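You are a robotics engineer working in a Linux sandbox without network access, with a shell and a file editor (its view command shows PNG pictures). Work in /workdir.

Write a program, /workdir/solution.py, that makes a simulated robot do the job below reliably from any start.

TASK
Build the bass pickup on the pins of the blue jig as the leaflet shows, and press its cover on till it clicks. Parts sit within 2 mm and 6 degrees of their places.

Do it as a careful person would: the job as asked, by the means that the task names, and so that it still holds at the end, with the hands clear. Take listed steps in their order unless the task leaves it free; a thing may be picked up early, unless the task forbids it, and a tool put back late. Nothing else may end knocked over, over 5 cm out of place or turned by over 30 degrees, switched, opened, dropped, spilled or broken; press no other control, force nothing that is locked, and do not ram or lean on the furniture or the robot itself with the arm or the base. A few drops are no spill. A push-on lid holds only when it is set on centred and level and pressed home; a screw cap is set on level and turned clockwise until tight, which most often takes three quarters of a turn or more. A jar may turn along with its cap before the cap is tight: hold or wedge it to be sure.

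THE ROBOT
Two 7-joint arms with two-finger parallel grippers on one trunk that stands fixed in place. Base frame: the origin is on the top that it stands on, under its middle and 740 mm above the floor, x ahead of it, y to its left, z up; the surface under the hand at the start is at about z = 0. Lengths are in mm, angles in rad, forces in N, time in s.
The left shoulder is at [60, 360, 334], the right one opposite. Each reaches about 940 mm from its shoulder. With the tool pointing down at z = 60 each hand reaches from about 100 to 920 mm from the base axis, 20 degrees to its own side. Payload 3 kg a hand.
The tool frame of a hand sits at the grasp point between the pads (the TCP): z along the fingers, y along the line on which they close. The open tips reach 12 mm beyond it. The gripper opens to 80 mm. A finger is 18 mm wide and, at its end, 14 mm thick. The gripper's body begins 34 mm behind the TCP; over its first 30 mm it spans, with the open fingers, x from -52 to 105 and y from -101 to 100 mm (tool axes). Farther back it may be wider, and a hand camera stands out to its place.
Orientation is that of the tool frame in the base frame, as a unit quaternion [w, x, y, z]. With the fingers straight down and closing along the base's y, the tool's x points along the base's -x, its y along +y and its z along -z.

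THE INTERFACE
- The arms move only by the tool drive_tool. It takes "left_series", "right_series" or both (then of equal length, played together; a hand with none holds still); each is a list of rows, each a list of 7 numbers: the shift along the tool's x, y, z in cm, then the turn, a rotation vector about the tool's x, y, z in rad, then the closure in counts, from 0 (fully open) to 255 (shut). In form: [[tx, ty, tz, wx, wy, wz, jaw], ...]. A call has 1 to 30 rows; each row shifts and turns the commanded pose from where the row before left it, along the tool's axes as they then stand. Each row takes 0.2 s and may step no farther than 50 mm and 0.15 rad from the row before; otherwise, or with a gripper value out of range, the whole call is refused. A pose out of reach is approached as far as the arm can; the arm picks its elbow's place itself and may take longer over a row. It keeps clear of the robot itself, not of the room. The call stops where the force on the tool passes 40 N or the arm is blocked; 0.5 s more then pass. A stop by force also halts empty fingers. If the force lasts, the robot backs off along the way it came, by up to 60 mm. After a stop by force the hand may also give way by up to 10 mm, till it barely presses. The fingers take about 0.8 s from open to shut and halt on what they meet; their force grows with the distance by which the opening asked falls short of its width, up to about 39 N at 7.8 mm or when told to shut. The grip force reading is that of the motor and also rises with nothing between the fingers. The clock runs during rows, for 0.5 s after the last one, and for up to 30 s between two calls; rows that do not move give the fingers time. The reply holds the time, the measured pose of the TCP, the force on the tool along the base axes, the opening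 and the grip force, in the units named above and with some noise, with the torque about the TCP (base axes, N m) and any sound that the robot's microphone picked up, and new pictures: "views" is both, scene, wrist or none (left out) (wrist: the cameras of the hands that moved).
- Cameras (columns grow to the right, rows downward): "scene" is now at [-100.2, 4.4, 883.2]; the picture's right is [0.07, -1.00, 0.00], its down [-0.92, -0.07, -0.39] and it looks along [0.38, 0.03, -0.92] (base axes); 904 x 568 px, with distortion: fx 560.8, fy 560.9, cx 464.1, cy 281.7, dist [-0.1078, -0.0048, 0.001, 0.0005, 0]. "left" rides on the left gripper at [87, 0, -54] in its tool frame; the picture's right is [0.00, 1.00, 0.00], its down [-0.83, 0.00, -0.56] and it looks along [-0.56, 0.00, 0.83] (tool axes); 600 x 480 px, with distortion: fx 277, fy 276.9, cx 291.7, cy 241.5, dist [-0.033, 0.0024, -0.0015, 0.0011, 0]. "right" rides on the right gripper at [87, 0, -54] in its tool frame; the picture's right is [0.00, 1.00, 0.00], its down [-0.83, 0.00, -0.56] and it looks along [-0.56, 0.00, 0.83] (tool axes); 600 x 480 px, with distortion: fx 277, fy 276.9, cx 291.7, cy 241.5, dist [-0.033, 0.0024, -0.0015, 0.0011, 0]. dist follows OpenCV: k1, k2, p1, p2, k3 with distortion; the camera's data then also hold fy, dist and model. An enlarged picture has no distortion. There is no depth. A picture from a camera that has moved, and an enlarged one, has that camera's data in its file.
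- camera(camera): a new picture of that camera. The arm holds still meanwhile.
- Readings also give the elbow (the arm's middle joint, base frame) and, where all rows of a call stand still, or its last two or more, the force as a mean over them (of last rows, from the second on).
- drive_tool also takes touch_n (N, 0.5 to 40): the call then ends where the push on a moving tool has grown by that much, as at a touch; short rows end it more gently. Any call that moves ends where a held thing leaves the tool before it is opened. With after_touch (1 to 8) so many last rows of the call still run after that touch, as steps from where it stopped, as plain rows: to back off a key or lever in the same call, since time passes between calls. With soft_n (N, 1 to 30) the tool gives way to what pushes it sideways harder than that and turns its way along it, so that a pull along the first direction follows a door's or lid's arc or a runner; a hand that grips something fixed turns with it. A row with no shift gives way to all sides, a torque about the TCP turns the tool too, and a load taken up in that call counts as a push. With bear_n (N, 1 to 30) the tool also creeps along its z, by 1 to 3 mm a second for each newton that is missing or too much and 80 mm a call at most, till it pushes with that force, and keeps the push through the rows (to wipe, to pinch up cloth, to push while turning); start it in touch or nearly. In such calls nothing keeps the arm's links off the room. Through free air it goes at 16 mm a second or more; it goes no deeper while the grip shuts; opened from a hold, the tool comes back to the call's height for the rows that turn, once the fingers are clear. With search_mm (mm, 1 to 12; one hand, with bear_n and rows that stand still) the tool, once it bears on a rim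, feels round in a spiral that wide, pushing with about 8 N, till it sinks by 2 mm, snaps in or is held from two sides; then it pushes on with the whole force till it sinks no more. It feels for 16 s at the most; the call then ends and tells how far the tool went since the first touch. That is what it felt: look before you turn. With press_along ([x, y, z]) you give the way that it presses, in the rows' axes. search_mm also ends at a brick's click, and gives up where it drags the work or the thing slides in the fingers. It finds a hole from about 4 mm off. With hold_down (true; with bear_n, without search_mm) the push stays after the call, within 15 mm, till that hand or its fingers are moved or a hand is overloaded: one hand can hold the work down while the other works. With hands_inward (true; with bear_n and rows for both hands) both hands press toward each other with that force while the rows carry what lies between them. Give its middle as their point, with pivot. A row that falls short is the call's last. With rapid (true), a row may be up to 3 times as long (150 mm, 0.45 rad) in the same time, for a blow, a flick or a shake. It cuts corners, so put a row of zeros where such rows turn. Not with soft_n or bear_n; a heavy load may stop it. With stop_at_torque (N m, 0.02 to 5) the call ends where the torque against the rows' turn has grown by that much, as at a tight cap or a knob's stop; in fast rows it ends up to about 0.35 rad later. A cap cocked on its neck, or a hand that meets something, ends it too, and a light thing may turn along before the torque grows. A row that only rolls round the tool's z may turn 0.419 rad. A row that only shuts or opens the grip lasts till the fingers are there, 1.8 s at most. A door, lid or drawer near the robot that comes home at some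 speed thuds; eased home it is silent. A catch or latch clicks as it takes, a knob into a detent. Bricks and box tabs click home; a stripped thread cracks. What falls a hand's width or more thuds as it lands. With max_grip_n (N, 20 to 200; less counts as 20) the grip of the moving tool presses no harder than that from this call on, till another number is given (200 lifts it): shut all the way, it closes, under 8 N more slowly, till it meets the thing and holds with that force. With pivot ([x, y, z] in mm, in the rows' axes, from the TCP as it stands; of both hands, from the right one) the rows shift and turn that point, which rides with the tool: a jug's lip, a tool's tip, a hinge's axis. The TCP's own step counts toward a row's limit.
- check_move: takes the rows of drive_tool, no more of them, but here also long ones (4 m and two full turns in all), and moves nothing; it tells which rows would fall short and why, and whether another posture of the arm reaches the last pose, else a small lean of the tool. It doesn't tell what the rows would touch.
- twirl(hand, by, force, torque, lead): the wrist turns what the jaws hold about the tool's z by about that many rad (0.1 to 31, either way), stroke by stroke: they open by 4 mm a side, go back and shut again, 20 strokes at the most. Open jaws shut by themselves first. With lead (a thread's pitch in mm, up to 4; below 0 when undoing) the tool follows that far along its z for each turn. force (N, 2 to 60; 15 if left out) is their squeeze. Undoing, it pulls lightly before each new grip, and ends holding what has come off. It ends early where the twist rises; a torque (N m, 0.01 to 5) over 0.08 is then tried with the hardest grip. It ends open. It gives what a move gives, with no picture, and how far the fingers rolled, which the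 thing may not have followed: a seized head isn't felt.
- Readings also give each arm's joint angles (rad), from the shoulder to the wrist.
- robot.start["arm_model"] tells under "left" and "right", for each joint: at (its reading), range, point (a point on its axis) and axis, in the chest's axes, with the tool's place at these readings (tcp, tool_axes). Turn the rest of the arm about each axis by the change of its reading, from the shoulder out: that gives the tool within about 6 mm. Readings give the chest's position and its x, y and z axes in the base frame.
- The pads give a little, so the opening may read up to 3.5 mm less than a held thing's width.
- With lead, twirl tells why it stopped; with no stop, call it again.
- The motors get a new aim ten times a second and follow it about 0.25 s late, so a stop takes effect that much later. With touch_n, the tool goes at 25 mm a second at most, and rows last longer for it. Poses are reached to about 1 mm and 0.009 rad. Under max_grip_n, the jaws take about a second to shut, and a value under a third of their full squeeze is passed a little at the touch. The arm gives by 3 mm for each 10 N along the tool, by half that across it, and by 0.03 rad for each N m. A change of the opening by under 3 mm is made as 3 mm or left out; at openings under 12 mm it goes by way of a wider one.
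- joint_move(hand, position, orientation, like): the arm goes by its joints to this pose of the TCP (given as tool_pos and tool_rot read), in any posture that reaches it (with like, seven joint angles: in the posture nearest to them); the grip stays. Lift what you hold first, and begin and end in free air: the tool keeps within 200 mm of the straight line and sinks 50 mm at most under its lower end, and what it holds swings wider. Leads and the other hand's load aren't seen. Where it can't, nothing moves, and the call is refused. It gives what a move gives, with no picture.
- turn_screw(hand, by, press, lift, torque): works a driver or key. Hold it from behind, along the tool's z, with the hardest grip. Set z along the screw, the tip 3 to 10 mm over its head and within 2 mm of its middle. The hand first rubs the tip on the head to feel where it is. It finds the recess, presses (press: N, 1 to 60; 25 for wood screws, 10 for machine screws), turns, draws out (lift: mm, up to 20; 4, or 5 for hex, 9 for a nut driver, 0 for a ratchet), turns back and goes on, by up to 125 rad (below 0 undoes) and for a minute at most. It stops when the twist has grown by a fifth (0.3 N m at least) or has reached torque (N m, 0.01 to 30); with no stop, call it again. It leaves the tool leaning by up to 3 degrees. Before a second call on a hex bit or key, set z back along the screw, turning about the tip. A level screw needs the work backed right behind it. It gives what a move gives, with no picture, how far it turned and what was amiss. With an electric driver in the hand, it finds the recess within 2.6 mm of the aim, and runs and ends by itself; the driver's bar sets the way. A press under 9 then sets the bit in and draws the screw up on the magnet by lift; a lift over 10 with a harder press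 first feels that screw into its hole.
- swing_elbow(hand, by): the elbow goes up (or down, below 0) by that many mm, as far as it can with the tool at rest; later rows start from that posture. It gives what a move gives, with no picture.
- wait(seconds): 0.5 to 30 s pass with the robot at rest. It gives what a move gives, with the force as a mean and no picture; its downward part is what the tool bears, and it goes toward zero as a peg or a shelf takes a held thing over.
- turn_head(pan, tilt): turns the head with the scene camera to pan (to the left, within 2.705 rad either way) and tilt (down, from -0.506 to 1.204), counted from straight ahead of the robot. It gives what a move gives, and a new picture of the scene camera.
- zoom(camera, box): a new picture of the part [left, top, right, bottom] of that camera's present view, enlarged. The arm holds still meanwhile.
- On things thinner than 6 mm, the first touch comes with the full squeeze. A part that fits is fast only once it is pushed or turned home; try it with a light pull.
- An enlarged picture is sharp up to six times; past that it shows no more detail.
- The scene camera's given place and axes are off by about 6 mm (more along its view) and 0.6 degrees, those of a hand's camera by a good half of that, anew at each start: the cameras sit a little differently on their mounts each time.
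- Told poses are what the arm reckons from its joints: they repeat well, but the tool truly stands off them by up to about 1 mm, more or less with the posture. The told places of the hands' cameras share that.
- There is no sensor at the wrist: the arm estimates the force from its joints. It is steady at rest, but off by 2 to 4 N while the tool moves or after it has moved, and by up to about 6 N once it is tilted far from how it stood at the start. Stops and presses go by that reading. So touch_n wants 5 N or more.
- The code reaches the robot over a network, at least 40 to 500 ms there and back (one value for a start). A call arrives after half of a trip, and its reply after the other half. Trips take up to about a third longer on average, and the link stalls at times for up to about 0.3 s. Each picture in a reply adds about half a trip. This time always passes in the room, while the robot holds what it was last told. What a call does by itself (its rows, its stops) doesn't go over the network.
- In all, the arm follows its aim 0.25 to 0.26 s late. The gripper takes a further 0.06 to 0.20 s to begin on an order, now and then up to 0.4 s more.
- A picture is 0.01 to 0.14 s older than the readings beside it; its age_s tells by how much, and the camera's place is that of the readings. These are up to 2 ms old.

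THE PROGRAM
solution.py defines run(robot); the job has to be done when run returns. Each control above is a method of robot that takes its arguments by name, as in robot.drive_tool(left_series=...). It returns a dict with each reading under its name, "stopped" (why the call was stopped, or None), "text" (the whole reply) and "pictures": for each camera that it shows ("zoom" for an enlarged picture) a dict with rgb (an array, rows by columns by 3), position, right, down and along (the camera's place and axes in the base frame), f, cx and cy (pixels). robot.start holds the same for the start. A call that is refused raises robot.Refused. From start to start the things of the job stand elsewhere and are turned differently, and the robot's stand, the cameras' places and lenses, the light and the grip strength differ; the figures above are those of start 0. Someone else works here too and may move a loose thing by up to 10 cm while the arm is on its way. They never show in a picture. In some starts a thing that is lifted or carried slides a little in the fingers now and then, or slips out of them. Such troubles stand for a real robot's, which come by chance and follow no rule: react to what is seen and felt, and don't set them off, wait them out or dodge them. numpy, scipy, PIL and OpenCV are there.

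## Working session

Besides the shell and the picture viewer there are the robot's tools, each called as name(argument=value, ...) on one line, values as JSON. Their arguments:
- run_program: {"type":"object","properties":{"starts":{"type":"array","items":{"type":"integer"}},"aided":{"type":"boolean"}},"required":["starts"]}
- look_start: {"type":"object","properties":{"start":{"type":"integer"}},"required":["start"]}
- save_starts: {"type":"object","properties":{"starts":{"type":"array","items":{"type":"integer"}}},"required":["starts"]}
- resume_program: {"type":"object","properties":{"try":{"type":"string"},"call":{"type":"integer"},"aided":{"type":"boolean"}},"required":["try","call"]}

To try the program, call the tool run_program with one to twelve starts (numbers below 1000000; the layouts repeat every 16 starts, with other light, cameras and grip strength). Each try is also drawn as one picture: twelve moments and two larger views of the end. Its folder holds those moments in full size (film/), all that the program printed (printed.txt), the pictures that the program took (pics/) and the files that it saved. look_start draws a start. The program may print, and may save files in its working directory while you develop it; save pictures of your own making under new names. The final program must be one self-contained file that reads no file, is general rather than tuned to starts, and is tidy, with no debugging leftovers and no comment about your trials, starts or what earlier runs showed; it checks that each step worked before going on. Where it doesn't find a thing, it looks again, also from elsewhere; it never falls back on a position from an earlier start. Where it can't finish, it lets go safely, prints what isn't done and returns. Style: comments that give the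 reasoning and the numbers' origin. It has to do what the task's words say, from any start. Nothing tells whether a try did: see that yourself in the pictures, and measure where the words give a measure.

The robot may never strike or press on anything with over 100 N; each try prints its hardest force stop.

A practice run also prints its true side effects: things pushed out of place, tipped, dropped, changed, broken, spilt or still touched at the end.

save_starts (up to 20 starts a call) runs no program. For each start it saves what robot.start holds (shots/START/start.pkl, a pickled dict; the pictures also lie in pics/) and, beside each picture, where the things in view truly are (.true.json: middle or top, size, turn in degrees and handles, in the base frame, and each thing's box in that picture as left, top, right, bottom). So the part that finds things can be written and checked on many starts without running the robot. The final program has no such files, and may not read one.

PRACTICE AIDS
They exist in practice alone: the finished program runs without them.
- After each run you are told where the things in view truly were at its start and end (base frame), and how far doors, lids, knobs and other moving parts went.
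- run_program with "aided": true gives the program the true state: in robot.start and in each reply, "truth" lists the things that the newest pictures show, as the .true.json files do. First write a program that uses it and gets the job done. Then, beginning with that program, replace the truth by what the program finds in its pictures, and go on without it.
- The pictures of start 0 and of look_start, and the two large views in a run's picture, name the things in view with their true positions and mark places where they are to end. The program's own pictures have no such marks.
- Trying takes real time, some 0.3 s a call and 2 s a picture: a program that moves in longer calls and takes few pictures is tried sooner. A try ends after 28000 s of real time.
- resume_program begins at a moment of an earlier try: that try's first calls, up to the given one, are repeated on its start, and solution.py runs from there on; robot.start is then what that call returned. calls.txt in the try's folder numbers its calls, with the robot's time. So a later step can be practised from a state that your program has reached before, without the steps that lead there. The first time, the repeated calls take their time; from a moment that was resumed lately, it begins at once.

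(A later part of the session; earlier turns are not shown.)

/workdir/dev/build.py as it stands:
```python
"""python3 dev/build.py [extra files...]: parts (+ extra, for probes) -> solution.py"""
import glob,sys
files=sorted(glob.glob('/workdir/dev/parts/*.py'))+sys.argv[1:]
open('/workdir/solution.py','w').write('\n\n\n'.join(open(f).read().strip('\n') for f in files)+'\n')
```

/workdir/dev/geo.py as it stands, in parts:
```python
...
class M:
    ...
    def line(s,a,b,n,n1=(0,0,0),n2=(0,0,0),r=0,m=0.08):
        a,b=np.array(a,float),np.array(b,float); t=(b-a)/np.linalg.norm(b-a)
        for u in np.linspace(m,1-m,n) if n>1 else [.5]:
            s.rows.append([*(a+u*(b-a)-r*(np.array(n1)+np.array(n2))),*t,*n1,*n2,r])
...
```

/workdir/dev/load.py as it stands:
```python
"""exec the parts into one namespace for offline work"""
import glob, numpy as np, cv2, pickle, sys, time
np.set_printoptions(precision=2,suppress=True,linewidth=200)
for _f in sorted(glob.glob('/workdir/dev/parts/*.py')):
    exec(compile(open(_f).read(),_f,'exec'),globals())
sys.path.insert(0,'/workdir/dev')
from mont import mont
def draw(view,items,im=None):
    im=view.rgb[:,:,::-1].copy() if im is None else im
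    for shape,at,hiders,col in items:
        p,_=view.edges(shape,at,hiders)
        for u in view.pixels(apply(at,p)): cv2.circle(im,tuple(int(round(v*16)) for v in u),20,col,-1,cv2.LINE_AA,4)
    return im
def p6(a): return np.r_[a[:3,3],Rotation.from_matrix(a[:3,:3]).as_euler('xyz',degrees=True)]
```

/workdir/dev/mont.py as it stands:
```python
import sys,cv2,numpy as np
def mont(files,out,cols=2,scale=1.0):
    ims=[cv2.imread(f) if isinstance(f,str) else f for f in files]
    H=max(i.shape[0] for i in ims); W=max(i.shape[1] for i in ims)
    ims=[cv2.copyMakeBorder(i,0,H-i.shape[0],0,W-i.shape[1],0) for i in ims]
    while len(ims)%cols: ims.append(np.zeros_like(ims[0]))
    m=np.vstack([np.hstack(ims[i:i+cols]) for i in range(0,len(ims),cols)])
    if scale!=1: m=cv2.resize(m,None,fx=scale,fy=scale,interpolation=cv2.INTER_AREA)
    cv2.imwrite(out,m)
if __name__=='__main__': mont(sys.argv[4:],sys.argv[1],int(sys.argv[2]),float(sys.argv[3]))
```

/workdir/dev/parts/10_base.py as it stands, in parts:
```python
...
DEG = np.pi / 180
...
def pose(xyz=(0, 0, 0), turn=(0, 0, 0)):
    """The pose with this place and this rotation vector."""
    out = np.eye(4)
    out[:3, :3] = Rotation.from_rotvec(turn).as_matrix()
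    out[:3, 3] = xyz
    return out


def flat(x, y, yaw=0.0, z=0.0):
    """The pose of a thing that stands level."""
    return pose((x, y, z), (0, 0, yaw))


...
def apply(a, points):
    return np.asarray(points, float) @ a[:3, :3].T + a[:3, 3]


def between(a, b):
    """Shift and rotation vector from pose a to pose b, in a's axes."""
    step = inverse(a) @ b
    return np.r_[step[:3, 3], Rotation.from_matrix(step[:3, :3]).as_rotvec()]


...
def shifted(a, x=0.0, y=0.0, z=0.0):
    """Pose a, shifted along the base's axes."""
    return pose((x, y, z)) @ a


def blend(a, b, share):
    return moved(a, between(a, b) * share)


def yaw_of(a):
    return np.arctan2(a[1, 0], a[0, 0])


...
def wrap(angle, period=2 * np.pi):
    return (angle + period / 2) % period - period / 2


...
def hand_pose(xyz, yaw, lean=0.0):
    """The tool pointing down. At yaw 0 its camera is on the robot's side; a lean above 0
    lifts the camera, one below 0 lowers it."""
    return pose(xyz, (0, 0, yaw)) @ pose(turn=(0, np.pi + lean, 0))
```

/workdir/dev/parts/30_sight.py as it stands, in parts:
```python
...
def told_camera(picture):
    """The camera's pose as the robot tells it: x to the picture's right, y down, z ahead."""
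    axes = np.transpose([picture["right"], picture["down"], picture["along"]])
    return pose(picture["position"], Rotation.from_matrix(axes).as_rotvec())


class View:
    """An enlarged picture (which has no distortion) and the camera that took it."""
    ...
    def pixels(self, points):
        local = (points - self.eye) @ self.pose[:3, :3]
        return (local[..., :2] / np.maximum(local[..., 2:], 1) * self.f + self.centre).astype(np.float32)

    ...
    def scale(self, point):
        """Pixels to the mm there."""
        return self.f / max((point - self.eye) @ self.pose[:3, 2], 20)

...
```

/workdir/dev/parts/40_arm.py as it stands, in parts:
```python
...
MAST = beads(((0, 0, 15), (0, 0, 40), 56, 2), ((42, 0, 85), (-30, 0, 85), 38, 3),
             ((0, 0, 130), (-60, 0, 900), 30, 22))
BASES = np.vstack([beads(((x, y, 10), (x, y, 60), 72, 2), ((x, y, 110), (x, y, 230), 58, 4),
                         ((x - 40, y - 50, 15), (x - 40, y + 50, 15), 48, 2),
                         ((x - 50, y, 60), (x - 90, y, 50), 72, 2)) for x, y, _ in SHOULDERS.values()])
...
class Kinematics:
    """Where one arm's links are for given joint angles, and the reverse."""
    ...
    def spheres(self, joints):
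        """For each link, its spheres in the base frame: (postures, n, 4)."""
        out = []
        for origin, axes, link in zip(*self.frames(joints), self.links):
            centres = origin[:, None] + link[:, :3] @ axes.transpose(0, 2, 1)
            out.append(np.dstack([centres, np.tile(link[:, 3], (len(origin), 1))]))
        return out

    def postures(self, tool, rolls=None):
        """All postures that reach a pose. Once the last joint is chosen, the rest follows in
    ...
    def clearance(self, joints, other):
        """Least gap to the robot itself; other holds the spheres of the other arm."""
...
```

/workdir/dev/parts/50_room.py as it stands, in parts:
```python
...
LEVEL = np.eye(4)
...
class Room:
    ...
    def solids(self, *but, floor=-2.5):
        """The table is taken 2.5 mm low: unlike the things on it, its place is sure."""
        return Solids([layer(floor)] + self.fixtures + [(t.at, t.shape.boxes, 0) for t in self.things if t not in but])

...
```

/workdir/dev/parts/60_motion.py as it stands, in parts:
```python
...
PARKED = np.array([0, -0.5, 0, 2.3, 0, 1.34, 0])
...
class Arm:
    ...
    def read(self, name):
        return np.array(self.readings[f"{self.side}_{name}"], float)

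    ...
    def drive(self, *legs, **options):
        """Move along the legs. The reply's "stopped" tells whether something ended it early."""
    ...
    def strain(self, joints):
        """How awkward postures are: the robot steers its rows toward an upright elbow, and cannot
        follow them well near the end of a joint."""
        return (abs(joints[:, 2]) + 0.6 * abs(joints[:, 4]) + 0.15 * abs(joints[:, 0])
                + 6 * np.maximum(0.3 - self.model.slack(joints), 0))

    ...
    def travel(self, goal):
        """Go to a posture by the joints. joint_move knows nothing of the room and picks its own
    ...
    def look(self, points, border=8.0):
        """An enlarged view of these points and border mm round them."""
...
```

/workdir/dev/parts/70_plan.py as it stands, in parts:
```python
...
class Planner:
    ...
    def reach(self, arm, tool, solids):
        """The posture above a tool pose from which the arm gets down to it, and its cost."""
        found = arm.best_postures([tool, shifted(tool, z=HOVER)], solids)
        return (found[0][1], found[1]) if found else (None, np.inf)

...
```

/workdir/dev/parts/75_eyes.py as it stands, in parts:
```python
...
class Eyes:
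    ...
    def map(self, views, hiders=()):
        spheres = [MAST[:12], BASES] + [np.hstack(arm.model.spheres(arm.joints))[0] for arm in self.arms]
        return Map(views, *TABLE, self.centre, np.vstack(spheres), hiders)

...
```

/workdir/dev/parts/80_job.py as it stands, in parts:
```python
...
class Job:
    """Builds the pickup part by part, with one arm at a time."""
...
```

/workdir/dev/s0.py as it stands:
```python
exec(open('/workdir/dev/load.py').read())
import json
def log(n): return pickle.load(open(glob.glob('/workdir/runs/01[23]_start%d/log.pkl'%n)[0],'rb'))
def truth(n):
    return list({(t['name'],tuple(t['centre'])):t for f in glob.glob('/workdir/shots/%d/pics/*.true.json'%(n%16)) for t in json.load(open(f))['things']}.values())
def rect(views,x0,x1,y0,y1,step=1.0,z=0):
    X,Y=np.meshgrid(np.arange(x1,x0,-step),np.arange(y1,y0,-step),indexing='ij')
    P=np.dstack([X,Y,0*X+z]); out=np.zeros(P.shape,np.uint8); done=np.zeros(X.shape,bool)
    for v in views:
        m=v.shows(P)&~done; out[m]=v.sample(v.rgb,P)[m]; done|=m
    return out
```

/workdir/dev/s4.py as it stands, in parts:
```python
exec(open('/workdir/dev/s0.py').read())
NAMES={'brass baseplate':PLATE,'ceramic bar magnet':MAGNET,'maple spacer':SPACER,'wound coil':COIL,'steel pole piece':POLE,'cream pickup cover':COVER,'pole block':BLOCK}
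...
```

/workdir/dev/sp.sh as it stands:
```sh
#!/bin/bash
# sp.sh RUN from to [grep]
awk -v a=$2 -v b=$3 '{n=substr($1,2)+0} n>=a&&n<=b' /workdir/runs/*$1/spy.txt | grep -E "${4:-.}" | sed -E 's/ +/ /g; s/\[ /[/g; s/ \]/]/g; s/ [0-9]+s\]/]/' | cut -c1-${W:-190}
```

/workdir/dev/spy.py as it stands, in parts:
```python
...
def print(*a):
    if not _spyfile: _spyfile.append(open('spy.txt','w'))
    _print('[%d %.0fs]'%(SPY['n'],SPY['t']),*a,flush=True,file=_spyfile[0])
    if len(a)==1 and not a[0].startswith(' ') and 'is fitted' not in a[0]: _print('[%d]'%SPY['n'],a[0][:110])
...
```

```bash
cd /workdir && grep -h "check " runs/*/spy.txt | head -5; grep -rh -i "fall short" runs/*/printed.txt | cut -c1-400 | head -8; cat > dev/p_self.py <<'E'
def run(robot):
    import pickle
    job=Job(robot); R,L=job.arms
    job.room.fixtures = [(LEVEL, np.array([[(450, -900, 0), (900, 900, 270)]]), 0)]
    for a in job.arms:
        a.drive((shifted(a.aim, z=max(0, 350 - a.aim[2, 3])), 40)); a.travel(PARKED)
    out=[]
    def rows(at,ps):
        o=[]
        for p in ps:
            d=between(at,p); o.append([*(d[:3]/10).tolist(),*d[3:].tolist(),0]); at=p
        return o
    for arm in (L,R):
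        q=arm.model.postures(hand_pose((300,0,200),0)); arm.other.travel(PARKED); arm.travel(q[arm.strain(q).argmin()])
        s=1 if arm is L else -1
        for name,c,angs in (('obase',(60,-360*s),(45*s,85*s)),('mast',(0,0),(0,60*s,-60*s)),('base',(60,360*s),(-30*s,-80*s))):
            for ang in angs:
                for yaw in (0,90,-90,180):
                    for lean in (0,-28,45) if arm is L else (0,):
                        u=np.array([np.cos(ang*DEG),np.sin(ang*DEG)])
                        y=ang+yaw+180
                        ps=[hand_pose((*(c+u*d),25),y*DEG,lean*DEG) for d in 270-8*np.arange(29)]
                        mid=hand_pose((*(c+u*300),150),wrap(y*DEG)/2,0)
                        try: t=robot.check_move(**{arm.side+'_series':rows(arm.aim,[mid]+ps)})['text']
                        except robot.Refused as e: t='REFUSED '+str(e)
                        out.append((arm.side,name,ang,yaw,lean,ps,t))
    pickle.dump(out,open('out.pkl','wb'))
    print(out[0][-1])
E
python3 dev/build.py dev/p_self.py
```

```text
[78, -246, 30] left -90 left hand would fall short: row 11, 12 (row 11: the arm would meet the other arm; short by 28.0 mm and 0.07 rad; no clear posture reaches the last pose from here)
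[78, -246, 30] left 0 left hand would fall short: row 11, 12, 14, 15, 16 (row 11: the arm would meet the other arm; short by 28.0 mm and 0.0 rad; no clear posture reaches the last pose from here)
[78, -246, 30] left 90 left hand would fall short: row 10, 11, 12 (row 10: the arm would meet the robot's body; short by 39.0 mm and 0.105 rad; no clear posture reaches the last pose from here)
[78, -246, 30] right -90 right hand would fall short: row 5, 6, 7, 8, 9, 10, 11, 12, 13, 14, 15, 16 (row 5: the arm would meet the robot's body; short by 23.0 mm and 0.105 rad; no clear posture reaches the last pose from here)
[78, -246, 30] right 0 right hand would fall short: row 5, 6, 7, 8, 9, 10, 11, 12, 13, 14, 15, 16 (row 5: the arm would meet the robot's body; short by 22.0 mm and 0.0 rad; no clear posture reaches the last pose from here)
[78, -246, 30] right 90 right hand would fall short: row 5, 6, 7, 8, 9, 10, 11, 12, 13, 14, 15, 16 (row 5: the arm would meet the robot's body; short by 23.0 mm and 0.105 rad; no clear posture reaches the last pose from here)
[40, -114, 14] left -90 left hand would fall short: row 11, 12, 13, 14, 15, 16 (row 11: the arm would meet the robot's body; short by 19.0 mm and 0.07 rad; no clear posture reaches the last pose from here; it does with the tool turned by [0.0, 0.262, 0.0] rad about the base axes)
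[40, -114, 14] left 0 left hand would fall short: row 11, 12, 13, 14, 15, 16 (row 11: the arm would meet the robot's body; short by 19.0 mm and 0.0 rad; no clear posture reaches the last pose from here; it does with the tool turned by [0.192, 0.192, 0.0] rad about the base axes)
```

run_program(starts=[0], aided=true)

```text
start 0: the program ran to its end; ended at 29 s after 122 calls; force stops 0; side effects: none; picture: runs/021_start0/film.png
truly, at the start (base frame, mm): brass baseplate middle [264.0, 72.0, 7.0], turned 60.0 degrees; ceramic bar magnet middle [493.0, -178.0, 4.0], turned -86.0 degrees; maple spacer middle [318.0, -162.0, 4.0], turned -101.0 degrees; wound coil middle [197.0, -49.0, 7.0], turned 169.0 degrees; maple spacer middle [438.0, -168.0, 4.0], turned -89.0 degrees; wound coil middle [317.0, 224.0, 7.0], turned -108.0 degrees; steel pole piece middle [236.0, -90.0, 12.0], turned 108.0 degrees; steel pole piece middle [416.0, -55.0, 12.0], turned 31.0 degrees; steel pole piece middle [78.0, -246.0, 12.0], turned -119.0 degrees; steel pole piece middle [432.0, -101.0, 12.0], turned -77.0 degrees; steel pole piece middle [103.0, -172.0, 12.0], turned 13.0 degrees; steel pole piece middle [354.0, -158.0, 12.0], turned -111.0 degrees; steel pole piece middle [294.0, -34.0, 12.0], turned 142.0 degrees; steel pole piece middle [427.0, -274.0, 12.0], turned -46.0 degrees; cream pickup cover middle [430.0, 185.0, 12.0], turned -66.0 degrees; bass pickup leaflet middle [623.0, -24.0, 133.0], turned -88.0 degrees
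truly, at the end (base frame, mm): brass baseplate middle [264.0, 72.0, 7.0], turned 60.0 degrees; ceramic bar magnet middle [493.0, -178.0, 4.0], turned -86.0 degrees; maple spacer middle [318.0, -162.0, 4.0], turned -101.0 degrees; wound coil middle [197.0, -49.0, 7.0], turned 169.0 degrees; maple spacer middle [438.0, -168.0, 4.0], turned -89.0 degrees; wound coil middle [317.0, 224.0, 7.0], turned -108.0 degrees; steel pole piece middle [236.0, -90.0, 12.0], turned 108.0 degrees; steel pole piece middle [416.0, -55.0, 12.0], turned 31.0 degrees; steel pole piece middle [78.0, -246.0, 12.0], turned -119.0 degrees; steel pole piece middle [432.0, -101.0, 12.0], turned -77.0 degrees; steel pole piece middle [103.0, -172.0, 12.0], turned 13.0 degrees; steel pole piece middle [354.0, -158.0, 12.0], turned -111.0 degrees; steel pole piece middle [294.0, -34.0, 12.0], turned 142.0 degrees; steel pole piece middle [427.0, -274.0, 12.0], turned -46.0 degrees; cream pickup cover middle [430.0, 185.0, 12.0], turned -66.0 degrees; pole block middle [249.0, -167.0, 7.0], turned -92.0 degrees
left hand would fall short: row 17, 18, 19, 20, 21, 22, 23, 24, 25, 26, 27, 28, 29, 30 (row 17: the arm would meet the robot's body; short by 7.0 mm and 0.0 rad; no clear posture reaches the last pose from here)
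```

```bash
cd /workdir && cat > dev/a_self.py <<'E'
exec(open('/workdir/dev/s0.py').read())
import re
out=pickle.load(open('/workdir/runs/021_start0/out.pkl','rb'))
print(set(re.sub(r'[-\d.]+','#',re.sub(r'row [\d, ]+','row',o[-1]))[:150] for o in out))
rd=log(16)['rd']
for side,name,ang,yaw,lean,ps,t in out:
    m=re.search(r'\(row (\d+): ([^;]*); short by ([\d.]+) mm',t)
    if not m: print(side,name,ang,yaw,lean,'all ok'); continue
    k=int(m.group(1))-2
    if k<=0: print(side,name,ang,yaw,lean,'row',k,m.group(2)); continue
    at=blend(ps[k],ps[k-1],min(1,float(m.group(3))/8))
    K=Kinematics(side,rd); link=K.links[6]
    balls=np.c_[apply(at,link[:,:3]),link[:,3]]
    F=np.vstack([MAST,BASES]); D=np.linalg.norm(balls[:,None,:3]-F[:,:3],axis=2)-balls[:,3:]-F[:,3]
    i,j=np.unravel_index(D.argmin(),D.shape)
    q=K.postures(at); O=Kinematics('left' if side=='right' else 'right',rd)
    g=K.clearance(q,np.hstack(O.spheres(PARKED))[0]) if len(q) else np.array([np.nan])
    print(side[0],name,ang,yaw,lean,'d %.0f'%(270-8*k+min(8,float(m.group(3)))),'hand gap %.0f'%D.min(),balls[i,:0],link[i,:3].round(),F[j].round(),'best %.0f'%g.max(),m.group(2)[-14:])
E
python3 dev/a_self.py | sed -E 's/ +/ /g; s/\[ /[/g; s/\. / /g; s/\.\]/]/g; s/\[\] //'
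```

```text
{'right hand would fall short: row(row: the arm would meet the other arm; short by # mm and # rad; no clear posture reaches the last pose from here)', 'right hand would fall short: row(row: joint #, # at its end (# is at the shoulder); short by # mm and # rad; no clear posture reaches the last pose fr', "right hand would fall short: row(row: the arm would meet the robot's body; short by # mm and # rad; no clear posture reaches the last pose from here)", 'left hand would fall short: row(row: the arm would meet the other arm; short by # mm and # rad; no clear posture reaches the last pose from here; it d', 'left hand would fall short: row(row: joint # at its end (# is at the shoulder); short by # mm and # rad; no clear posture reaches the last pose from h', 'right hand would fall short: row(row: joint # at its end (# is at the shoulder); short by # mm and # rad; no clear posture reaches the last pose from ', "left hand would fall short: row(row: the arm would meet the robot's body; short by # mm and # rad; no clear posture reaches the last pose from here; i", 'left hand would fall short: row(row: the arm would meet the other arm; short by # mm and # rad; no clear posture reaches the last pose from here)', "left hand would fall short: row(row: the arm would meet the robot's body; short by # mm and # rad; no clear posture reaches the last pose from here)", 'left hand would fall short: row(row: joint #, # at its end (# is at the shoulder); short by # mm and # rad; no clear posture reaches the last pose fro'}
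l obase 45 0 0 d 157 hand gap 32 [-39 -0 -57] [60 -360 60 72] best 30 e robot's body
l obase 45 0 -28 d 131 hand gap 40 [-39 -0 -57] [60 -360 60 72] best 40 e robot's body
left obase 45 0 45 row 0 the arm would meet the robot's body
l obase 45 90 0 d 206 hand gap 33 [0 -76 -62] [60 -360 60 72] best 33 e robot's body
l obase 45 90 -28 d 205 hand gap 34 [0 -76 -62] [60 -360 60 72] best 34 e robot's body
l obase 45 90 45 d 203 hand gap 35 [0 -76 -62] [60 -360 60 72] best 35 e robot's body
left obase 45 -90 0 row 0 the arm would meet the robot's body
left obase 45 -90 -28 row 0 the arm would meet the robot's body
left obase 45 -90 45 row 0 the arm would meet the robot's body
l obase 45 180 0 d 214 hand gap 35 [86 -0 -62] [60 -360 60 72] best 35 e robot's body
l obase 45 180 -28 d 262 hand gap 62 [86 -0 -62] [60 -360 60 72] best 38 e robot's body
l obase 45 180 45 d 139 hand gap 42 [86 -0 -62] [60 -360 110 58] best 42 e robot's body
left obase 85 0 0 row 0 the arm would meet the robot's body
left obase 85 0 -28 row 0 the arm would meet the robot's body
left obase 85 0 45 row 0 the arm would meet the robot's body
left obase 85 90 0 row 0 the arm would meet the robot's body
left obase 85 90 -28 row 0 the arm would meet the robot's body
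left obase 85 90 45 row 0 the arm would meet the robot's body
left obase 85 -90 0 row -1 the arm would meet the robot's body
left obase 85 -90 -28 row -1 the arm would meet the robot's body
left obase 85 -90 45 row -1 the arm would meet the robot's body
left obase 85 180 0 row -1 the arm would meet the robot's body
left obase 85 180 -28 row -1 the arm would meet the robot's body
left obase 85 180 45 row -1 the arm would meet the robot's body
l mast 0 0 0 d 86 hand gap -48 [-39 -0 -57] [42 0 85 38] best -48 e robot's body
l mast 0 0 -28 d 61 hand gap -40 [-39 -0 -57] [42 0 85 38] best -40 e robot's body
l mast 0 0 45 d 214 hand gap 37 [0 14 -94] [42 0 85 38] best -31 e robot's body
l mast 0 90 0 d 134 hand gap -50 [0 -76 -62] [42 0 85 38] best -50 e robot's body
l mast 0 90 -28 d 134 hand gap -32 [0 -76 -62] [42 0 85 38] best -32 e robot's body
l mast 0 90 45 d 141 hand gap -14 [0 -76 -62] [42 0 85 38] best -14 e robot's body
l mast 0 -90 0 d 150 hand gap -34 [0 76 -62] [42 0 85 38] best -34 e robot's body
left mast 0 -90 -28 row 0 the arm would meet the robot's body
l mast 0 -90 45 d 141 hand gap -14 [0 76 -62] [42 0 85 38] best -14 e robot's body
l mast 0 180 0 d 142 hand gap -48 [86 -0 -62] [42 0 85 38] best -48 e robot's body
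l mast 0 180 -28 d 182 hand gap -25 [55 -0 -125] [42 0 85 38] best -25 e robot's body
l mast 0 180 45 d 49 hand gap -23 [55 -0 -80] [42 0 85 38] best -23 e robot's body
left mast 60 0 0 row -1 the arm would meet the robot's body
left mast 60 0 -28 row -1 the arm would meet the robot's body
left mast 60 0 45 row -1 the arm would meet the robot's body
left mast 60 90 0 row -1 the arm would meet the robot's body
left mast 60 90 -28 row -1 the arm would meet the robot's body
left mast 60 90 45 row -1 the arm would meet the robot's body
left mast 60 -90 0 row -1 joint 2, 4 at its end (1 is at the shoulder)
left mast 60 -90 -28 row -1 joint 2, 4 at its end (1 is at the shoulder)
left mast 60 -90 45 row -1 joint 2, 4 at its end (1 is at the shoulder)
left mast 60 180 0 row -1 joint 4 at its end (1 is at the shoulder)
left mast 60 180 -28 row -1 joint 4 at its end (1 is at the shoulder)
left mast 60 180 45 row -1 joint 4 at its end (1 is at the shoulder)
left mast -60 0 0 row -1 the arm would meet the other arm
left mast -60 0 -28 row -1 the arm would meet the other arm
left mast -60 0 45 row -1 the arm would meet the other arm
left mast -60 90 0 row -1 the arm would meet the other arm
left mast -60 90 -28 row -1 the arm would meet the other arm
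left mast -60 90 45 row -1 the arm would meet the other arm
left mast -60 -90 0 row -1 the arm would meet the other arm
left mast -60 -90 -28 row -1 the arm would meet the other arm
left mast -60 -90 45 row -1 the arm would meet the other arm
left mast -60 180 0 row -1 the arm would meet the other arm
left mast -60 180 -28 row -1 the arm would meet the other arm
left mast -60 180 45 row -1 the arm would meet the other arm
l base -30 0 0 d 156 hand gap 31 [-39 -0 -57] [60 360 60 72] best 31 e robot's body
left base -30 0 -28 row 0 the arm would meet the robot's body
left base -30 0 45 row 0 the arm would meet the robot's body
l base -30 90 0 d 206 hand gap 33 [0 -76 -62] [60 360 60 72] best 33 e robot's body
l base -30 90 -28 d 204 hand gap 33 [0 -76 -62] [60 360 60 72] best 33 e robot's body
l base -30 90 45 d 203 hand gap 35 [0 -76 -62] [60 360 60 72] best 35 e robot's body
l base -30 -90 0 d 205 hand gap 32 [0 76 -62] [60 360 60 72] best 32 e robot's body
l base -30 -90 -28 d 205 hand gap 34 [0 76 -62] [60 360 60 72] best 34 e robot's body
l base -30 -90 45 d 202 hand gap 34 [0 76 -62] [60 360 60 72] best 34 e robot's body
l base -30 180 0 d 214 hand gap 35 [86 -0 -62] [60 360 60 72] best 35 e robot's body
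l base -30 180 -28 d 237 hand gap 38 [86 -0 -62] [60 360 60 72] best nan e robot's body
l base -30 180 45 d 139 hand gap 42 [86 -0 -62] [60 360 110 58] best 42 e robot's body
left base -80 0 0 row 0 the arm would meet the robot's body
left base -80 0 -28 row 0 the arm would meet the robot's body
left base -80 0 45 row 0 the arm would meet the robot's body
left base -80 90 0 row 0 the arm would meet the robot's body
l base -80 90 -28 d 204 hand gap 33 [0 -76 -62] [60 360 60 72] best 33 e robot's body
left base -80 90 45 row 0 the arm would meet the robot's body
left base -80 -90 0 row 0 joint 4 at its end (1 is at the shoulder)
l base -80 -90 -28 d 203 hand gap 18 [0 -72 -94] [42 0 85 38] best 18 e robot's body
l base -80 -90 45 d 202 hand gap 34 [0 76 -62] [60 360 60 72] best 34 e robot's body
left base -80 180 0 row 0 the arm would meet the robot's body
l base -80 180 -28 d 237 hand gap 33 [86 -0 -62] [20 310 15 48] best nan e robot's body
left base -80 180 45 row 0 the arm would meet the robot's body
r obase -45 0 0 d 157 hand gap 32 [-39 0 -57] [60 360 60 72] best 30 e robot's body
right obase -45 90 0 row 0 the arm would meet the robot's body
r obase -45 -90 0 d 206 hand gap 33 [0 76 -62] [60 360 60 72] best 33 e robot's body
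r obase -45 180 0 d 214 hand gap 35 [86 0 -62] [60 360 60 72] best 35 e robot's body
right obase -85 0 0 row 0 the arm would meet the robot's body
right obase -85 90 0 row -1 the arm would meet the robot's body
right obase -85 -90 0 row 0 the arm would meet the robot's body
right obase -85 180 0 row -1 the arm would meet the robot's body
right mast 0 0 0 row 0 the arm would meet the robot's body
r mast 0 90 0 d 150 hand gap -34 [0 -76 -62] [42 0 85 38] best -34 e robot's body
r mast 0 -90 0 d 134 hand gap -50 [0 76 -62] [42 0 85 38] best -50 e robot's body
r mast 0 180 0 d 141 hand gap -49 [86 0 -62] [42 0 85 38] best -49 e robot's body
right mast -60 0 0 row -1 the arm would meet the robot's body
right mast -60 90 0 row -1 joint 2, 4 at its end (1 is at the shoulder)
right mast -60 -90 0 row -1 the arm would meet the robot's body
right mast -60 180 0 row -1 joint 4 at its end (1 is at the shoulder)
right mast 60 0 0 row -1 the arm would meet the other arm
right mast 60 90 0 row -1 the arm would meet the other arm
right mast 60 -90 0 row -1 the arm would meet the other arm
right mast 60 180 0 row -1 the arm would meet the other arm
r base 30 0 0 d 157 hand gap 32 [-39 0 -57] [60 -360 60 72] best 32 e robot's body
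r base 30 90 0 d 205 hand gap 32 [0 -76 -62] [60 -360 60 72] best 32 e robot's body
r base 30 -90 0 d 209 hand gap 36 [0 76 -62] [60 -360 60 72] best 36 e robot's body
r base 30 180 0 d 214 hand gap 35 [86 0 -62] [60 -360 60 72] best 35 e robot's body
right base 80 0 0 row 0 the arm would meet the robot's body
right base 80 90 0 row 0 joint 4 at its end (1 is at the shoulder)
right base 80 -90 0 row 0 the arm would meet the robot's body
right base 80 180 0 row 0 the arm would meet the robot's body
```

```bash
cd /workdir && W=200 dev/sp.sh 020_start2 0 999 "FIND|fitting" | cut -c1-120 | head -20; ls runs/020_start2/film; grep -n zoom runs/020_start2/calls.txt | sed -n 15,45p | awk '{printf "%s ", $2}'; head -3 runs/020_start2/calls.txt
```

```text
[13] FIND {'jig': 1} -> ji(302,-56|93) 0.9s
[24] FIND {'block': 1, 'cover': 1, 'baseplate': 1, 'coil': 2, 'magnet': 1, 'spacer': 2, 'pole': 8} -> bl(200,-243|87) co
[34] FIND {'pole': 1} -> po(88,-7|74) 0.6s
[279] fitting the pole: no grip fits the pole
[287] FIND {'block': 1, 'cover': 1, 'pole': 1} -> bl(200,-243|87) co(157,165|92) 2.1s
00_0s.png
01_31s.png
02_52s.png
03_76s.png
04_101s.png
05_124s.png
06_159s.png
07_188s.png
08_238s.png
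09_298s.png
10_350s.png
11_419s.png
21.4 21.7 33.9 34.1 34.3 34.5 34.6 34.8 47.5 48.1 57.8 58.1 69.4 69.8 73.5 73.8 83.4 83.6 95.6 95.9 101.2 101.5 112.5 112.7 124.6 125.0 127.2 138.8 139.0 150.4 150.8 1 0.8 s drive_tool
2 2.2 s joint_move
3 2.3 s zoom
```

```bash
cd /workdir && awk '$NF=="zoom"{printf "%s ",$1}' runs/020_start2/calls.txt | cut -c1-200; python3 dev/ov.py 020_start2 pics/m.png 3 0.7 -28 -29 -30 -31 -32 -33
```

```text
3 4 7 8 9 10 11 12 13 16 17 20 21 22 23 24 27 28 29 30 31 32 37 38 45 46 52 53 55 56 63 64 70 71 74 75 83 84 90 91 93 100 101 107 108 110 118 119 125 126 133 134 141 142 148 149 155 156 163 164 170 17Traceback (most recent call last):
  File "/workdir/dev/ov.py", line 18, in <module>
    im=cv2.imread(png(r,abs(n)))
                  ~~~^^^^^^^^^^
  File "/workdir/dev/ov.py", line 10, in png
    return fs[calls.index(n)-len(calls)]
              ~~~~~~~~~~~^^^
ValueError: 33 is not in list
```

View /workdir/pics/m.png

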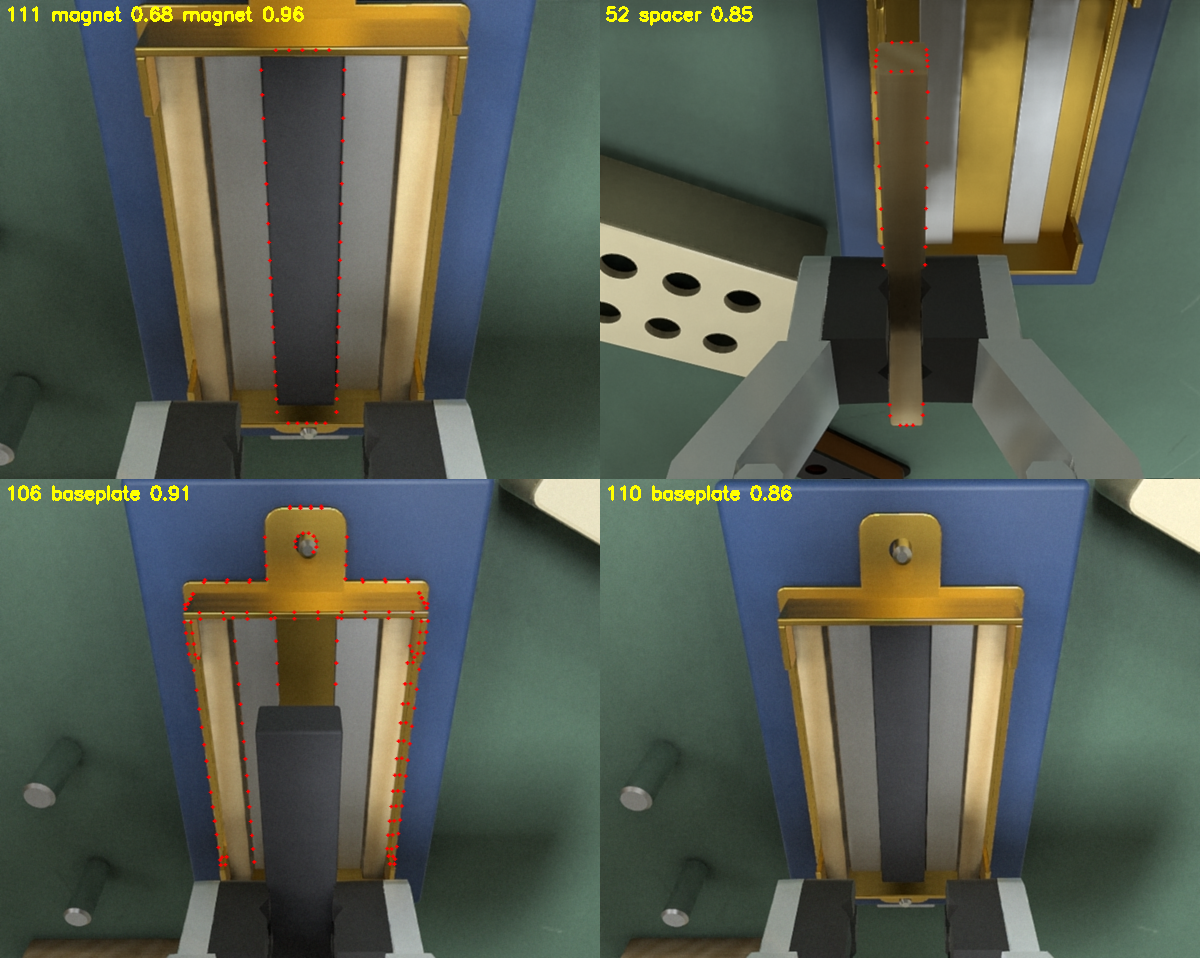

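```bash
cd /workdir && python3 dev/ov.py 020_start2 pics/m.png 3 0.7 -27 -28 -29 -30 -31 -32
```

```text
(no output)
```

View /workdir/pics/m.png

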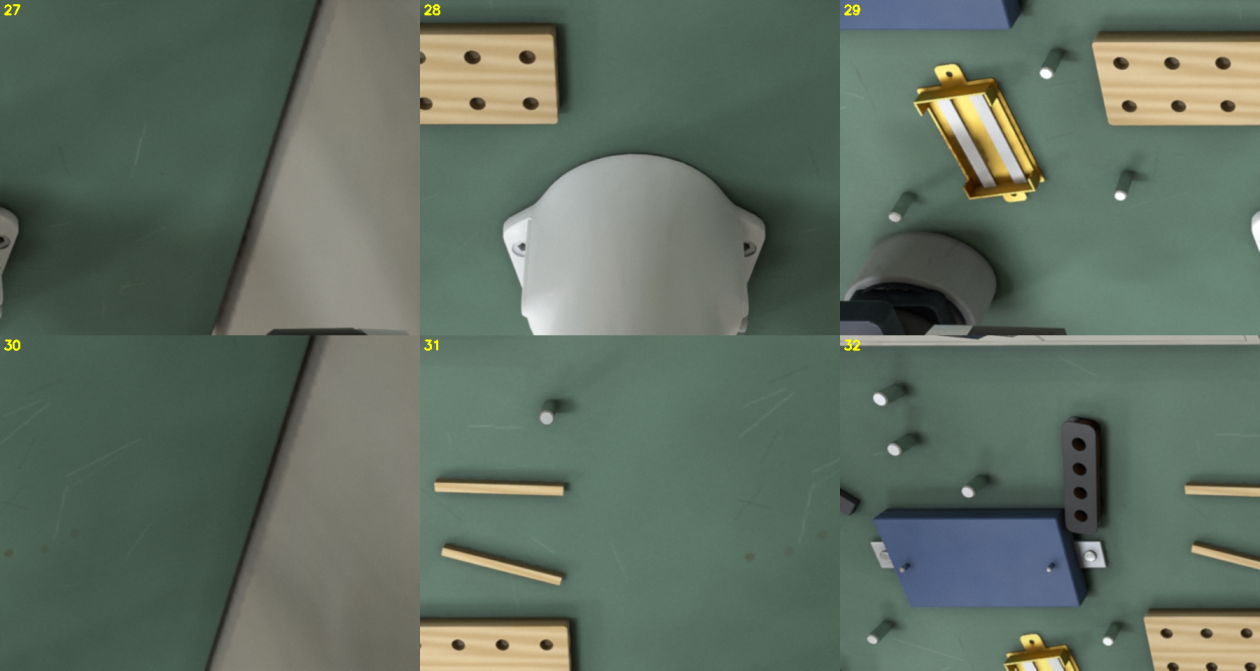

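```bash
cd /workdir && cat > dev/p_self.py <<'E'
def run(robot):
    import pickle
    job=Job(robot); R,L=job.arms
    job.room.fixtures = [(LEVEL, np.array([[(450, -900, 0), (900, 900, 270)]]), 0)]
    for a in job.arms:
        a.drive((shifted(a.aim, z=max(0, 350 - a.aim[2, 3])), 40)); a.travel(PARKED)
    out=[]; pics=[]
    def rows(at,ps):
        o=[]
        for p in ps:
            d=between(at,p); o.append([*(d[:3]/10).tolist(),*d[3:].tolist(),0]); at=p
        return o
    def go(arm,T):
        q,_=job.planner.reach(arm,T,job.room.solids())
        if q is None: print('no',T[:3,3]); return False
        arm.other.travel(PARKED); arm.travel(q); return True
    # pictures of the mast
    for arm,T in ((R,hand_pose((190,-130,130),150*DEG,45*DEG)),(R,hand_pose((150,-170,130),130*DEG,45*DEG)),(L,hand_pose((150,170,130),-130*DEG,45*DEG)),(L,hand_pose((230,0,130),180*DEG,45*DEG))):
        T=T@pose(turn=(0,0,0))
        for TT in (hand_pose(T[:3,3],yaw_of(T),-35*DEG)@np.eye(4),):
            pass
        yaw=np.arctan2(-T[1,3],-T[0,3])
        if go(arm,hand_pose(T[:3,3],yaw,-25*DEG)):
            v=arm.look(np.array([(x,y,z) for x in(-60,70) for y in(-60,60) for z in (0,200)],float),10); pics.append((v.rgb,v.f,v.centre,v.pose))
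    arm=L
    go(arm,hand_pose((230,-200,100),-90*DEG,0))
    for name,c,angs,d0 in (('obase',(60,-360),(45,),180),('mast',(0,0),(0,),125)):
        for ang in angs:
            for yaw,leans in ((0,(-38,-30,-15,0,15)),(20,(-30,0)),(-35,(-30,0)),(180,(35,45,55,65)),(160,(55,)),(215,(55,))):
                for lean in leans:
                  for z in (22,62,120) if yaw in(0,180) and lean in(-30,0,55) else (22,):
                    u=np.array([np.cos(ang*DEG),np.sin(ang*DEG)]); y=ang+yaw+180
                    ps=[hand_pose((*(c+u*d),z),y*DEG,lean*DEG) for d in d0-3*np.arange(28)]
                    mid=[hand_pose((280,-100,150),wrap(y*DEG+.5)/2-.25,0),hand_pose((*(c+u*260),100),y*DEG,0)]
                    t=robot.check_move(**{arm.side+'_series':rows(arm.aim,mid+ps)})['text']
                    out.append((name,ang,yaw,lean,z,d0,t))
    pickle.dump((out,pics),open('out.pkl','wb'))
E
python3 dev/build.py dev/p_self.py
```

```text
(no output)
```

run_program(starts=[2], aided=true)

```text
start 2: the program ran to its end; ended at 52 s after 68 calls; force stops 0; side effects: none; picture: runs/022_start2/film.png
truly, at the start (base frame, mm): brass baseplate middle [147.0, -77.0, 7.0], turned 10.0 degrees; ceramic bar magnet middle [360.0, 67.0, 4.0], turned 49.0 degrees; maple spacer middle [285.0, -265.0, 4.0], turned -107.0 degrees; wound coil middle [240.0, 155.0, 7.0], turned 82.0 degrees; maple spacer middle [346.0, -268.0, 4.0], turned -92.0 degrees; wound coil middle [357.0, -149.0, 7.0], turned -11.0 degrees; steel pole piece middle [221.0, 53.0, 12.0], turned 110.0 degrees; steel pole piece middle [353.0, -69.0, 12.0], turned 177.0 degrees; steel pole piece middle [109.0, -176.0, 12.0], turned -151.0 degrees; steel pole piece middle [219.0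, -144.0, 12.0], turned -16.0 degrees; steel pole piece middle [420.0, -31.0, 12.0], turned -65.0 degrees; steel pole piece middle [384.0, -27.0, 12.0], turned 145.0 degrees; steel pole piece middle [400.0, -305.0, 12.0], turned -56.0 degrees; cream pickup cover middle [158.0, 166.0, 12.0], turned -110.0 degrees; bass pickup leaflet middle [547.0, -80.0, 133.0], turned -90.0 degrees; ukulele neck leaflet middle [577.0, 398.0, 133.0], turned -90.0 degrees
truly, at the end (base frame, mm): brass baseplate middle [147.0, -77.0, 7.0], turned 10.0 degrees; ceramic bar magnet middle [360.0, 67.0, 4.0], turned 49.0 degrees; maple spacer middle [285.0, -265.0, 4.0], turned -107.0 degrees; wound coil middle [240.0, 155.0, 7.0], turned 82.0 degrees; maple spacer middle [346.0, -268.0, 4.0], turned -92.0 degrees; wound coil middle [357.0, -149.0, 7.0], turned -11.0 degrees; steel pole piece middle [221.0, 53.0, 12.0], turned 110.0 degrees; steel pole piece middle [353.0, -69.0, 12.0], turned 177.0 degrees; steel pole piece middle [109.0, -176.0, 12.0], turned -151.0 degrees; steel pole piece middle [87.0, -5.0, 12.0], turned 81.0 degrees; steel pole piece middle [420.0, -31.0, 12.0], turned -65.0 degrees; steel pole piece middle [384.0, -27.0, 12.0], turned 145.0 degrees; steel pole piece middle [400.0, -305.0, 12.0], turned -56.0 degrees; cream pickup cover middle [158.0, 166.0, 12.0], turned -110.0 degrees; pole block middle [202.0, -242.0, 7.0], turned -90.0 degrees; bass pickup leaflet middle [547.0, -80.0, 133.0], turned -90.0 degrees
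no [ 190. -130.  130.]
```

```bash
cd /workdir && cat > dev/a_self.py <<'E'
exec(open('/workdir/dev/s0.py').read())
import re
out,pics=pickle.load(open('/workdir/runs/022_start2/out.pkl','rb'))
for name,ang,yaw,lean,z,d0,t in out:
    m=re.search(r'\(row (\d+): ([^;]*); short by ([\d.]+) mm',t)
    if not m: print(name,yaw,lean,z,'all ok',end=' | '); continue
    k=int(m.group(1))-3
    print(name,yaw,lean,z,('d %.0f'%(d0-3*k+float(m.group(3)))) if k>0 else 'row %d %s'%(k,m.group(2)[-9:]),end=' | ')
fs=[]
for i,(rgb,f,c,P) in enumerate(pics):
    v=View(dict(rgb=rgb,f=f,cx=c[0],cy=c[1]),P); im=rgb[:,:,::-1].copy()
    for b in MAST[:9]:
        u=v.pixels(b[:3]); cv2.circle(im,tuple(int(x) for x in u),int(b[3]*v.scale(b[:3])),(0,0,255),1)
    fs.append('/tmp/q%d.png'%i); cv2.imwrite(fs[-1],im)
import os; os.system('python3 /workdir/dev/mont.py pics/m.png 3 0.8 '+' '.join(fs))
E
python3 dev/a_self.py
```

```text
obase 0 -38 22 d 118 | obase 0 -30 22 d 128 | obase 0 -30 62 d 128 | obase 0 -30 120 d 110 | obase 0 -15 22 d 144 | obase 0 0 22 d 157 | obase 0 0 62 d 157 | obase 0 0 120 d 150 | obase 0 15 22 row 0 ot's body | obase 20 -30 22 d 130 | obase 20 0 22 d 159 | obase -35 -30 22 d 132 | obase -35 0 22 d 164 | obase 180 35 22 d 155 | obase 180 45 22 d 137 | obase 180 55 22 d 120 | obase 180 55 62 d 112 | obase 180 55 120 d 112 | obase 180 65 22 all ok | obase 160 55 22 d 122 | obase 215 55 22 d 124 | mast 0 -38 22 d 47 | mast 0 -30 22 d 56 | mast 0 -30 62 all ok | mast 0 -30 120 all ok | mast 0 -15 22 d 73 | mast 0 0 22 d 86 | mast 0 0 62 d 70 | mast 0 0 120 d 57 | mast 0 15 22 d 105 | mast 20 -30 22 d 59 | mast 20 0 22 d 87 | mast -35 -30 22 row -1 ot's body | mast -35 0 22 row -1 ot's body | mast 180 35 22 d 66 | mast 180 45 22 all ok | mast 180 55 22 all ok | mast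 180 55 62 all ok | mast 180 55 120 all ok | mast 180 65 22 all ok | mast 160 55 22 d 61 | mast 215 55 22 d 74 | 
```

View /workdir/pics/m.png

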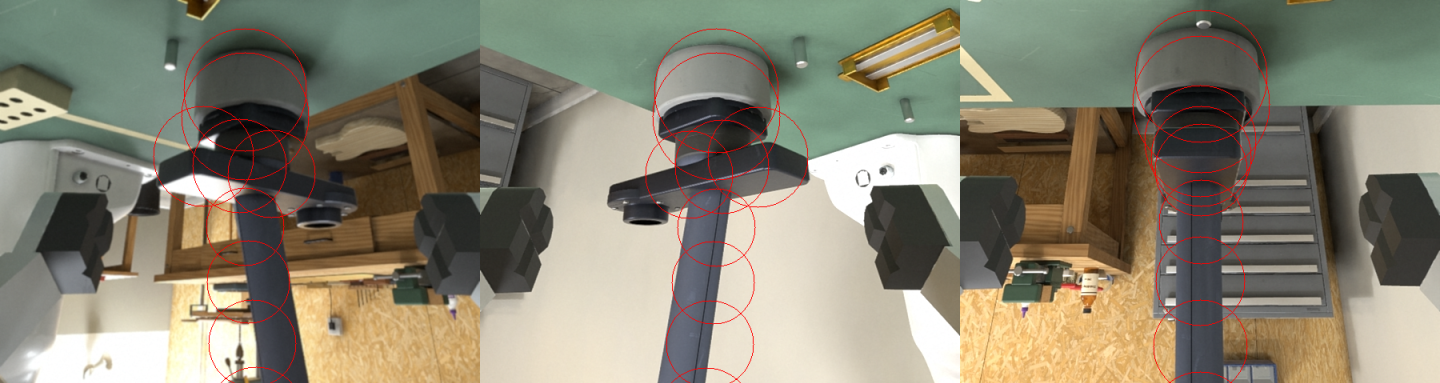

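```bash
cd /workdir && cat > /tmp/a.py <<'E'
exec(open('/workdir/dev/s0.py').read())
out,pics=pickle.load(open('/workdir/runs/022_start2/out.pkl','rb'))
for n in range(16):
    s=pickle.load(open('/workdir/shots/%d/start.pkl'%n,'rb')); print(n,s['head pan, tilt'],np.array(s['pictures']['scene']['position']),end=' | ')
fs=[]
def drawm(v,im,pan):
    T=flat(0,0,pan)
    for z in (0,45):
        P=np.array([(50*np.cos(a),50*np.sin(a),z) for a in np.linspace(0,6.3,40)]); cv2.polylines(im,[np.int32(v.pixels(P))],False,(0,0,255),1)
    b=np.array([(-90,-22,85),(72,22,110)])
    C=np.array([[b[i,0],b[j,1],b[k,2]] for i in(0,1) for j in(0,1) for k in(0,1)],float)
    U=np.int32(v.pixels(apply(T,C)))
    for i in range(8):
        for m in(1,2,4):
            if not i&m: cv2.line(im,tuple(map(int,U[i])),tuple(map(int,U[i|m])),(0,255,255),1)
for i,(rgb,f,c,P) in enumerate(pics):
    v=View(dict(rgb=rgb,f=f,cx=c[0],cy=c[1]),P); im=rgb[:,:,::-1].copy(); drawm(v,im,0)
    fs.append('/tmp/q%d.png'%i); cv2.imwrite(fs[-1],im[:340,100:500])
p=log(22)['full']; v=View(p,told_camera(p)); im=p['rgb'][:,:,::-1].copy(); drawm(v,im,0); cv2.imwrite('/tmp/q3.png',im[-340:,280:680]); fs.append('/tmp/q3.png')
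import os; os.system('python3 /workdir/dev/mont.py pics/m.png 4 1 '+' '.join(fs))
E
python3 /tmp/a.py
```

```text
0 [0.075, 1.175] [-100.2    4.4  883.2] | 1 [-0.286, 1.134] [-99.4 -17.9 885.8] | 2 [0.031, 1.124] [-96.2   2.  886.3] | 3 [0.04, 1.162] [-99.1   2.5 883.9] | 4 [-0.112, 1.168] [-99.7  -6.7 883.6] | 5 [-0.218, 1.114] [-96.7 -14.1 887. ] | 6 [-0.654, 1.038] [-104.4  -42.8  892.1] | 7 [-0.141, 1.141] [-97.9  -8.8 885.3] | 8 [0.014, 1.169] [-99.6   0.8 883.5] | 9 [0.023, 1.189] [-101.     1.3  882.4] | 10 [-0.3, 1.075] [-95.5 -20.  889.5] | 11 [0.3, 1.068] [-95.   20.2 890. ] | 12 [-0.497, 1.086] [-101.2  -31.9  888.8] | 13 [-0.627, 1.059] [-104.3  -40.3  890.6] | 14 [-0.197, 1.162] [-100.1  -12.   884. ] | 15 [0.122, 1.119] [-96.2   7.8 886.6] | 
```

View /workdir/pics/m.png

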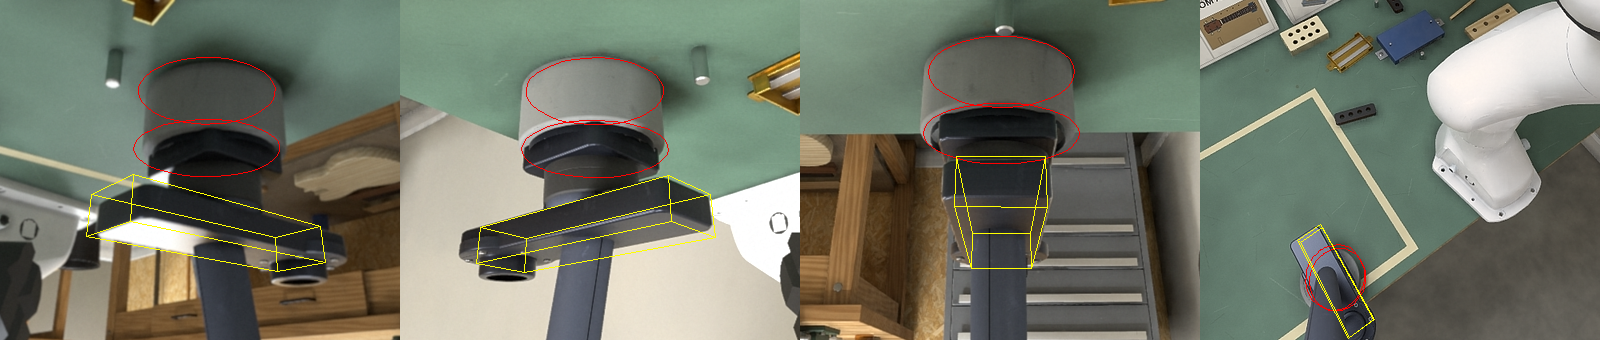

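```bash
cd /workdir && python3 dev/ov.py 020_start1 pics/m.png 3 0.75 60 92 109 148 191 366; W=200 dev/sp.sh 020_start1 54 62 "PLAN|fit "; W=200 dev/sp.sh 020_start3 195 215
```

```text
[57] PLAN spacer [399. -216.] seat left lean -0 yaw -80 open 14.8 cost 1.2 to [319. -9.] q [1.04 0.75 0. 1.72 0. 0.68 -0.36] 0.5s
[61] fit examine spacer pic 61 sup 0.03 d [-0.13 0.2 -0. 0. -0. -0.01] at [392.79 -209.82 0.21 0.03 0.07 101.23]
[195] fit check_base coil pic 195 sup 0.97 d [-0.06 0.24 -0.07 -0. 0.21 -0.05] at [277.93 -59.25 30.57 -0. 0.21 89.09]
[196] drive {'touch_n': 12} off [0.02 -0.22 -0.21 -0.34 -0.03 0.1] F [-1.3 -0.6 1.7] T [-0.09 -0.15 0.04] z 56.7
[201] fit check_base coil pic 201 sup 0.87 d [-0.29 -0.62 -0.03 -0.34 0.08 -0.21] at [278.55 -59.53 30.54 -0.34 0.08 88.89]
[202] fit check_seat pole pic 202 sup 0.92 d [0.05 -0.3 0.44 1.22 -0.25 0.] at [278.21 -69.28 25.99 1.4 -0.56 -44.83]
[202] SEAT pole True [0.05 -0.3 0.44 1.22 -0.25 0.]
[202] the pole is fitted
[202] PLAN pole [211. 26.] seat left lean -0 yaw -24 open 17.4 cost 1.2 to [279. -50.] q [1.15 0.13 0. 2.82 -0. 0.2 0.73] 1.2s
[204] fit examine pole pic 204 sup 0.53 d [-0.73 0.24 0.61 -0.01 0.01 -0.] at [212.85 27.28 0.61 -0.01 0.04 0.]
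[204] fitting the pole: the pole is not where it was seen
[212] FIND {'block': 1, 'cover': 1, 'pole': 7} -> bl(203,-243|85) co(392,168|95) po(446,-267|89) po(329,-291|88) po(385,-26|73) po(126,-35|73) poL(371,-219|73) po(211,26|64) 3.0sTraceback (most recent call last):
  File "/workdir/dev/ov.py", line 18, in <module>
    im=cv2.imread(png(r,abs(n)))
                  ~~~^^^^^^^^^^
  File "/workdir/dev/ov.py", line 10, in png
    return fs[calls.index(n)-len(calls)]
              ~~~~~~~~~~~^^^
ValueError: 60 is not in list
```

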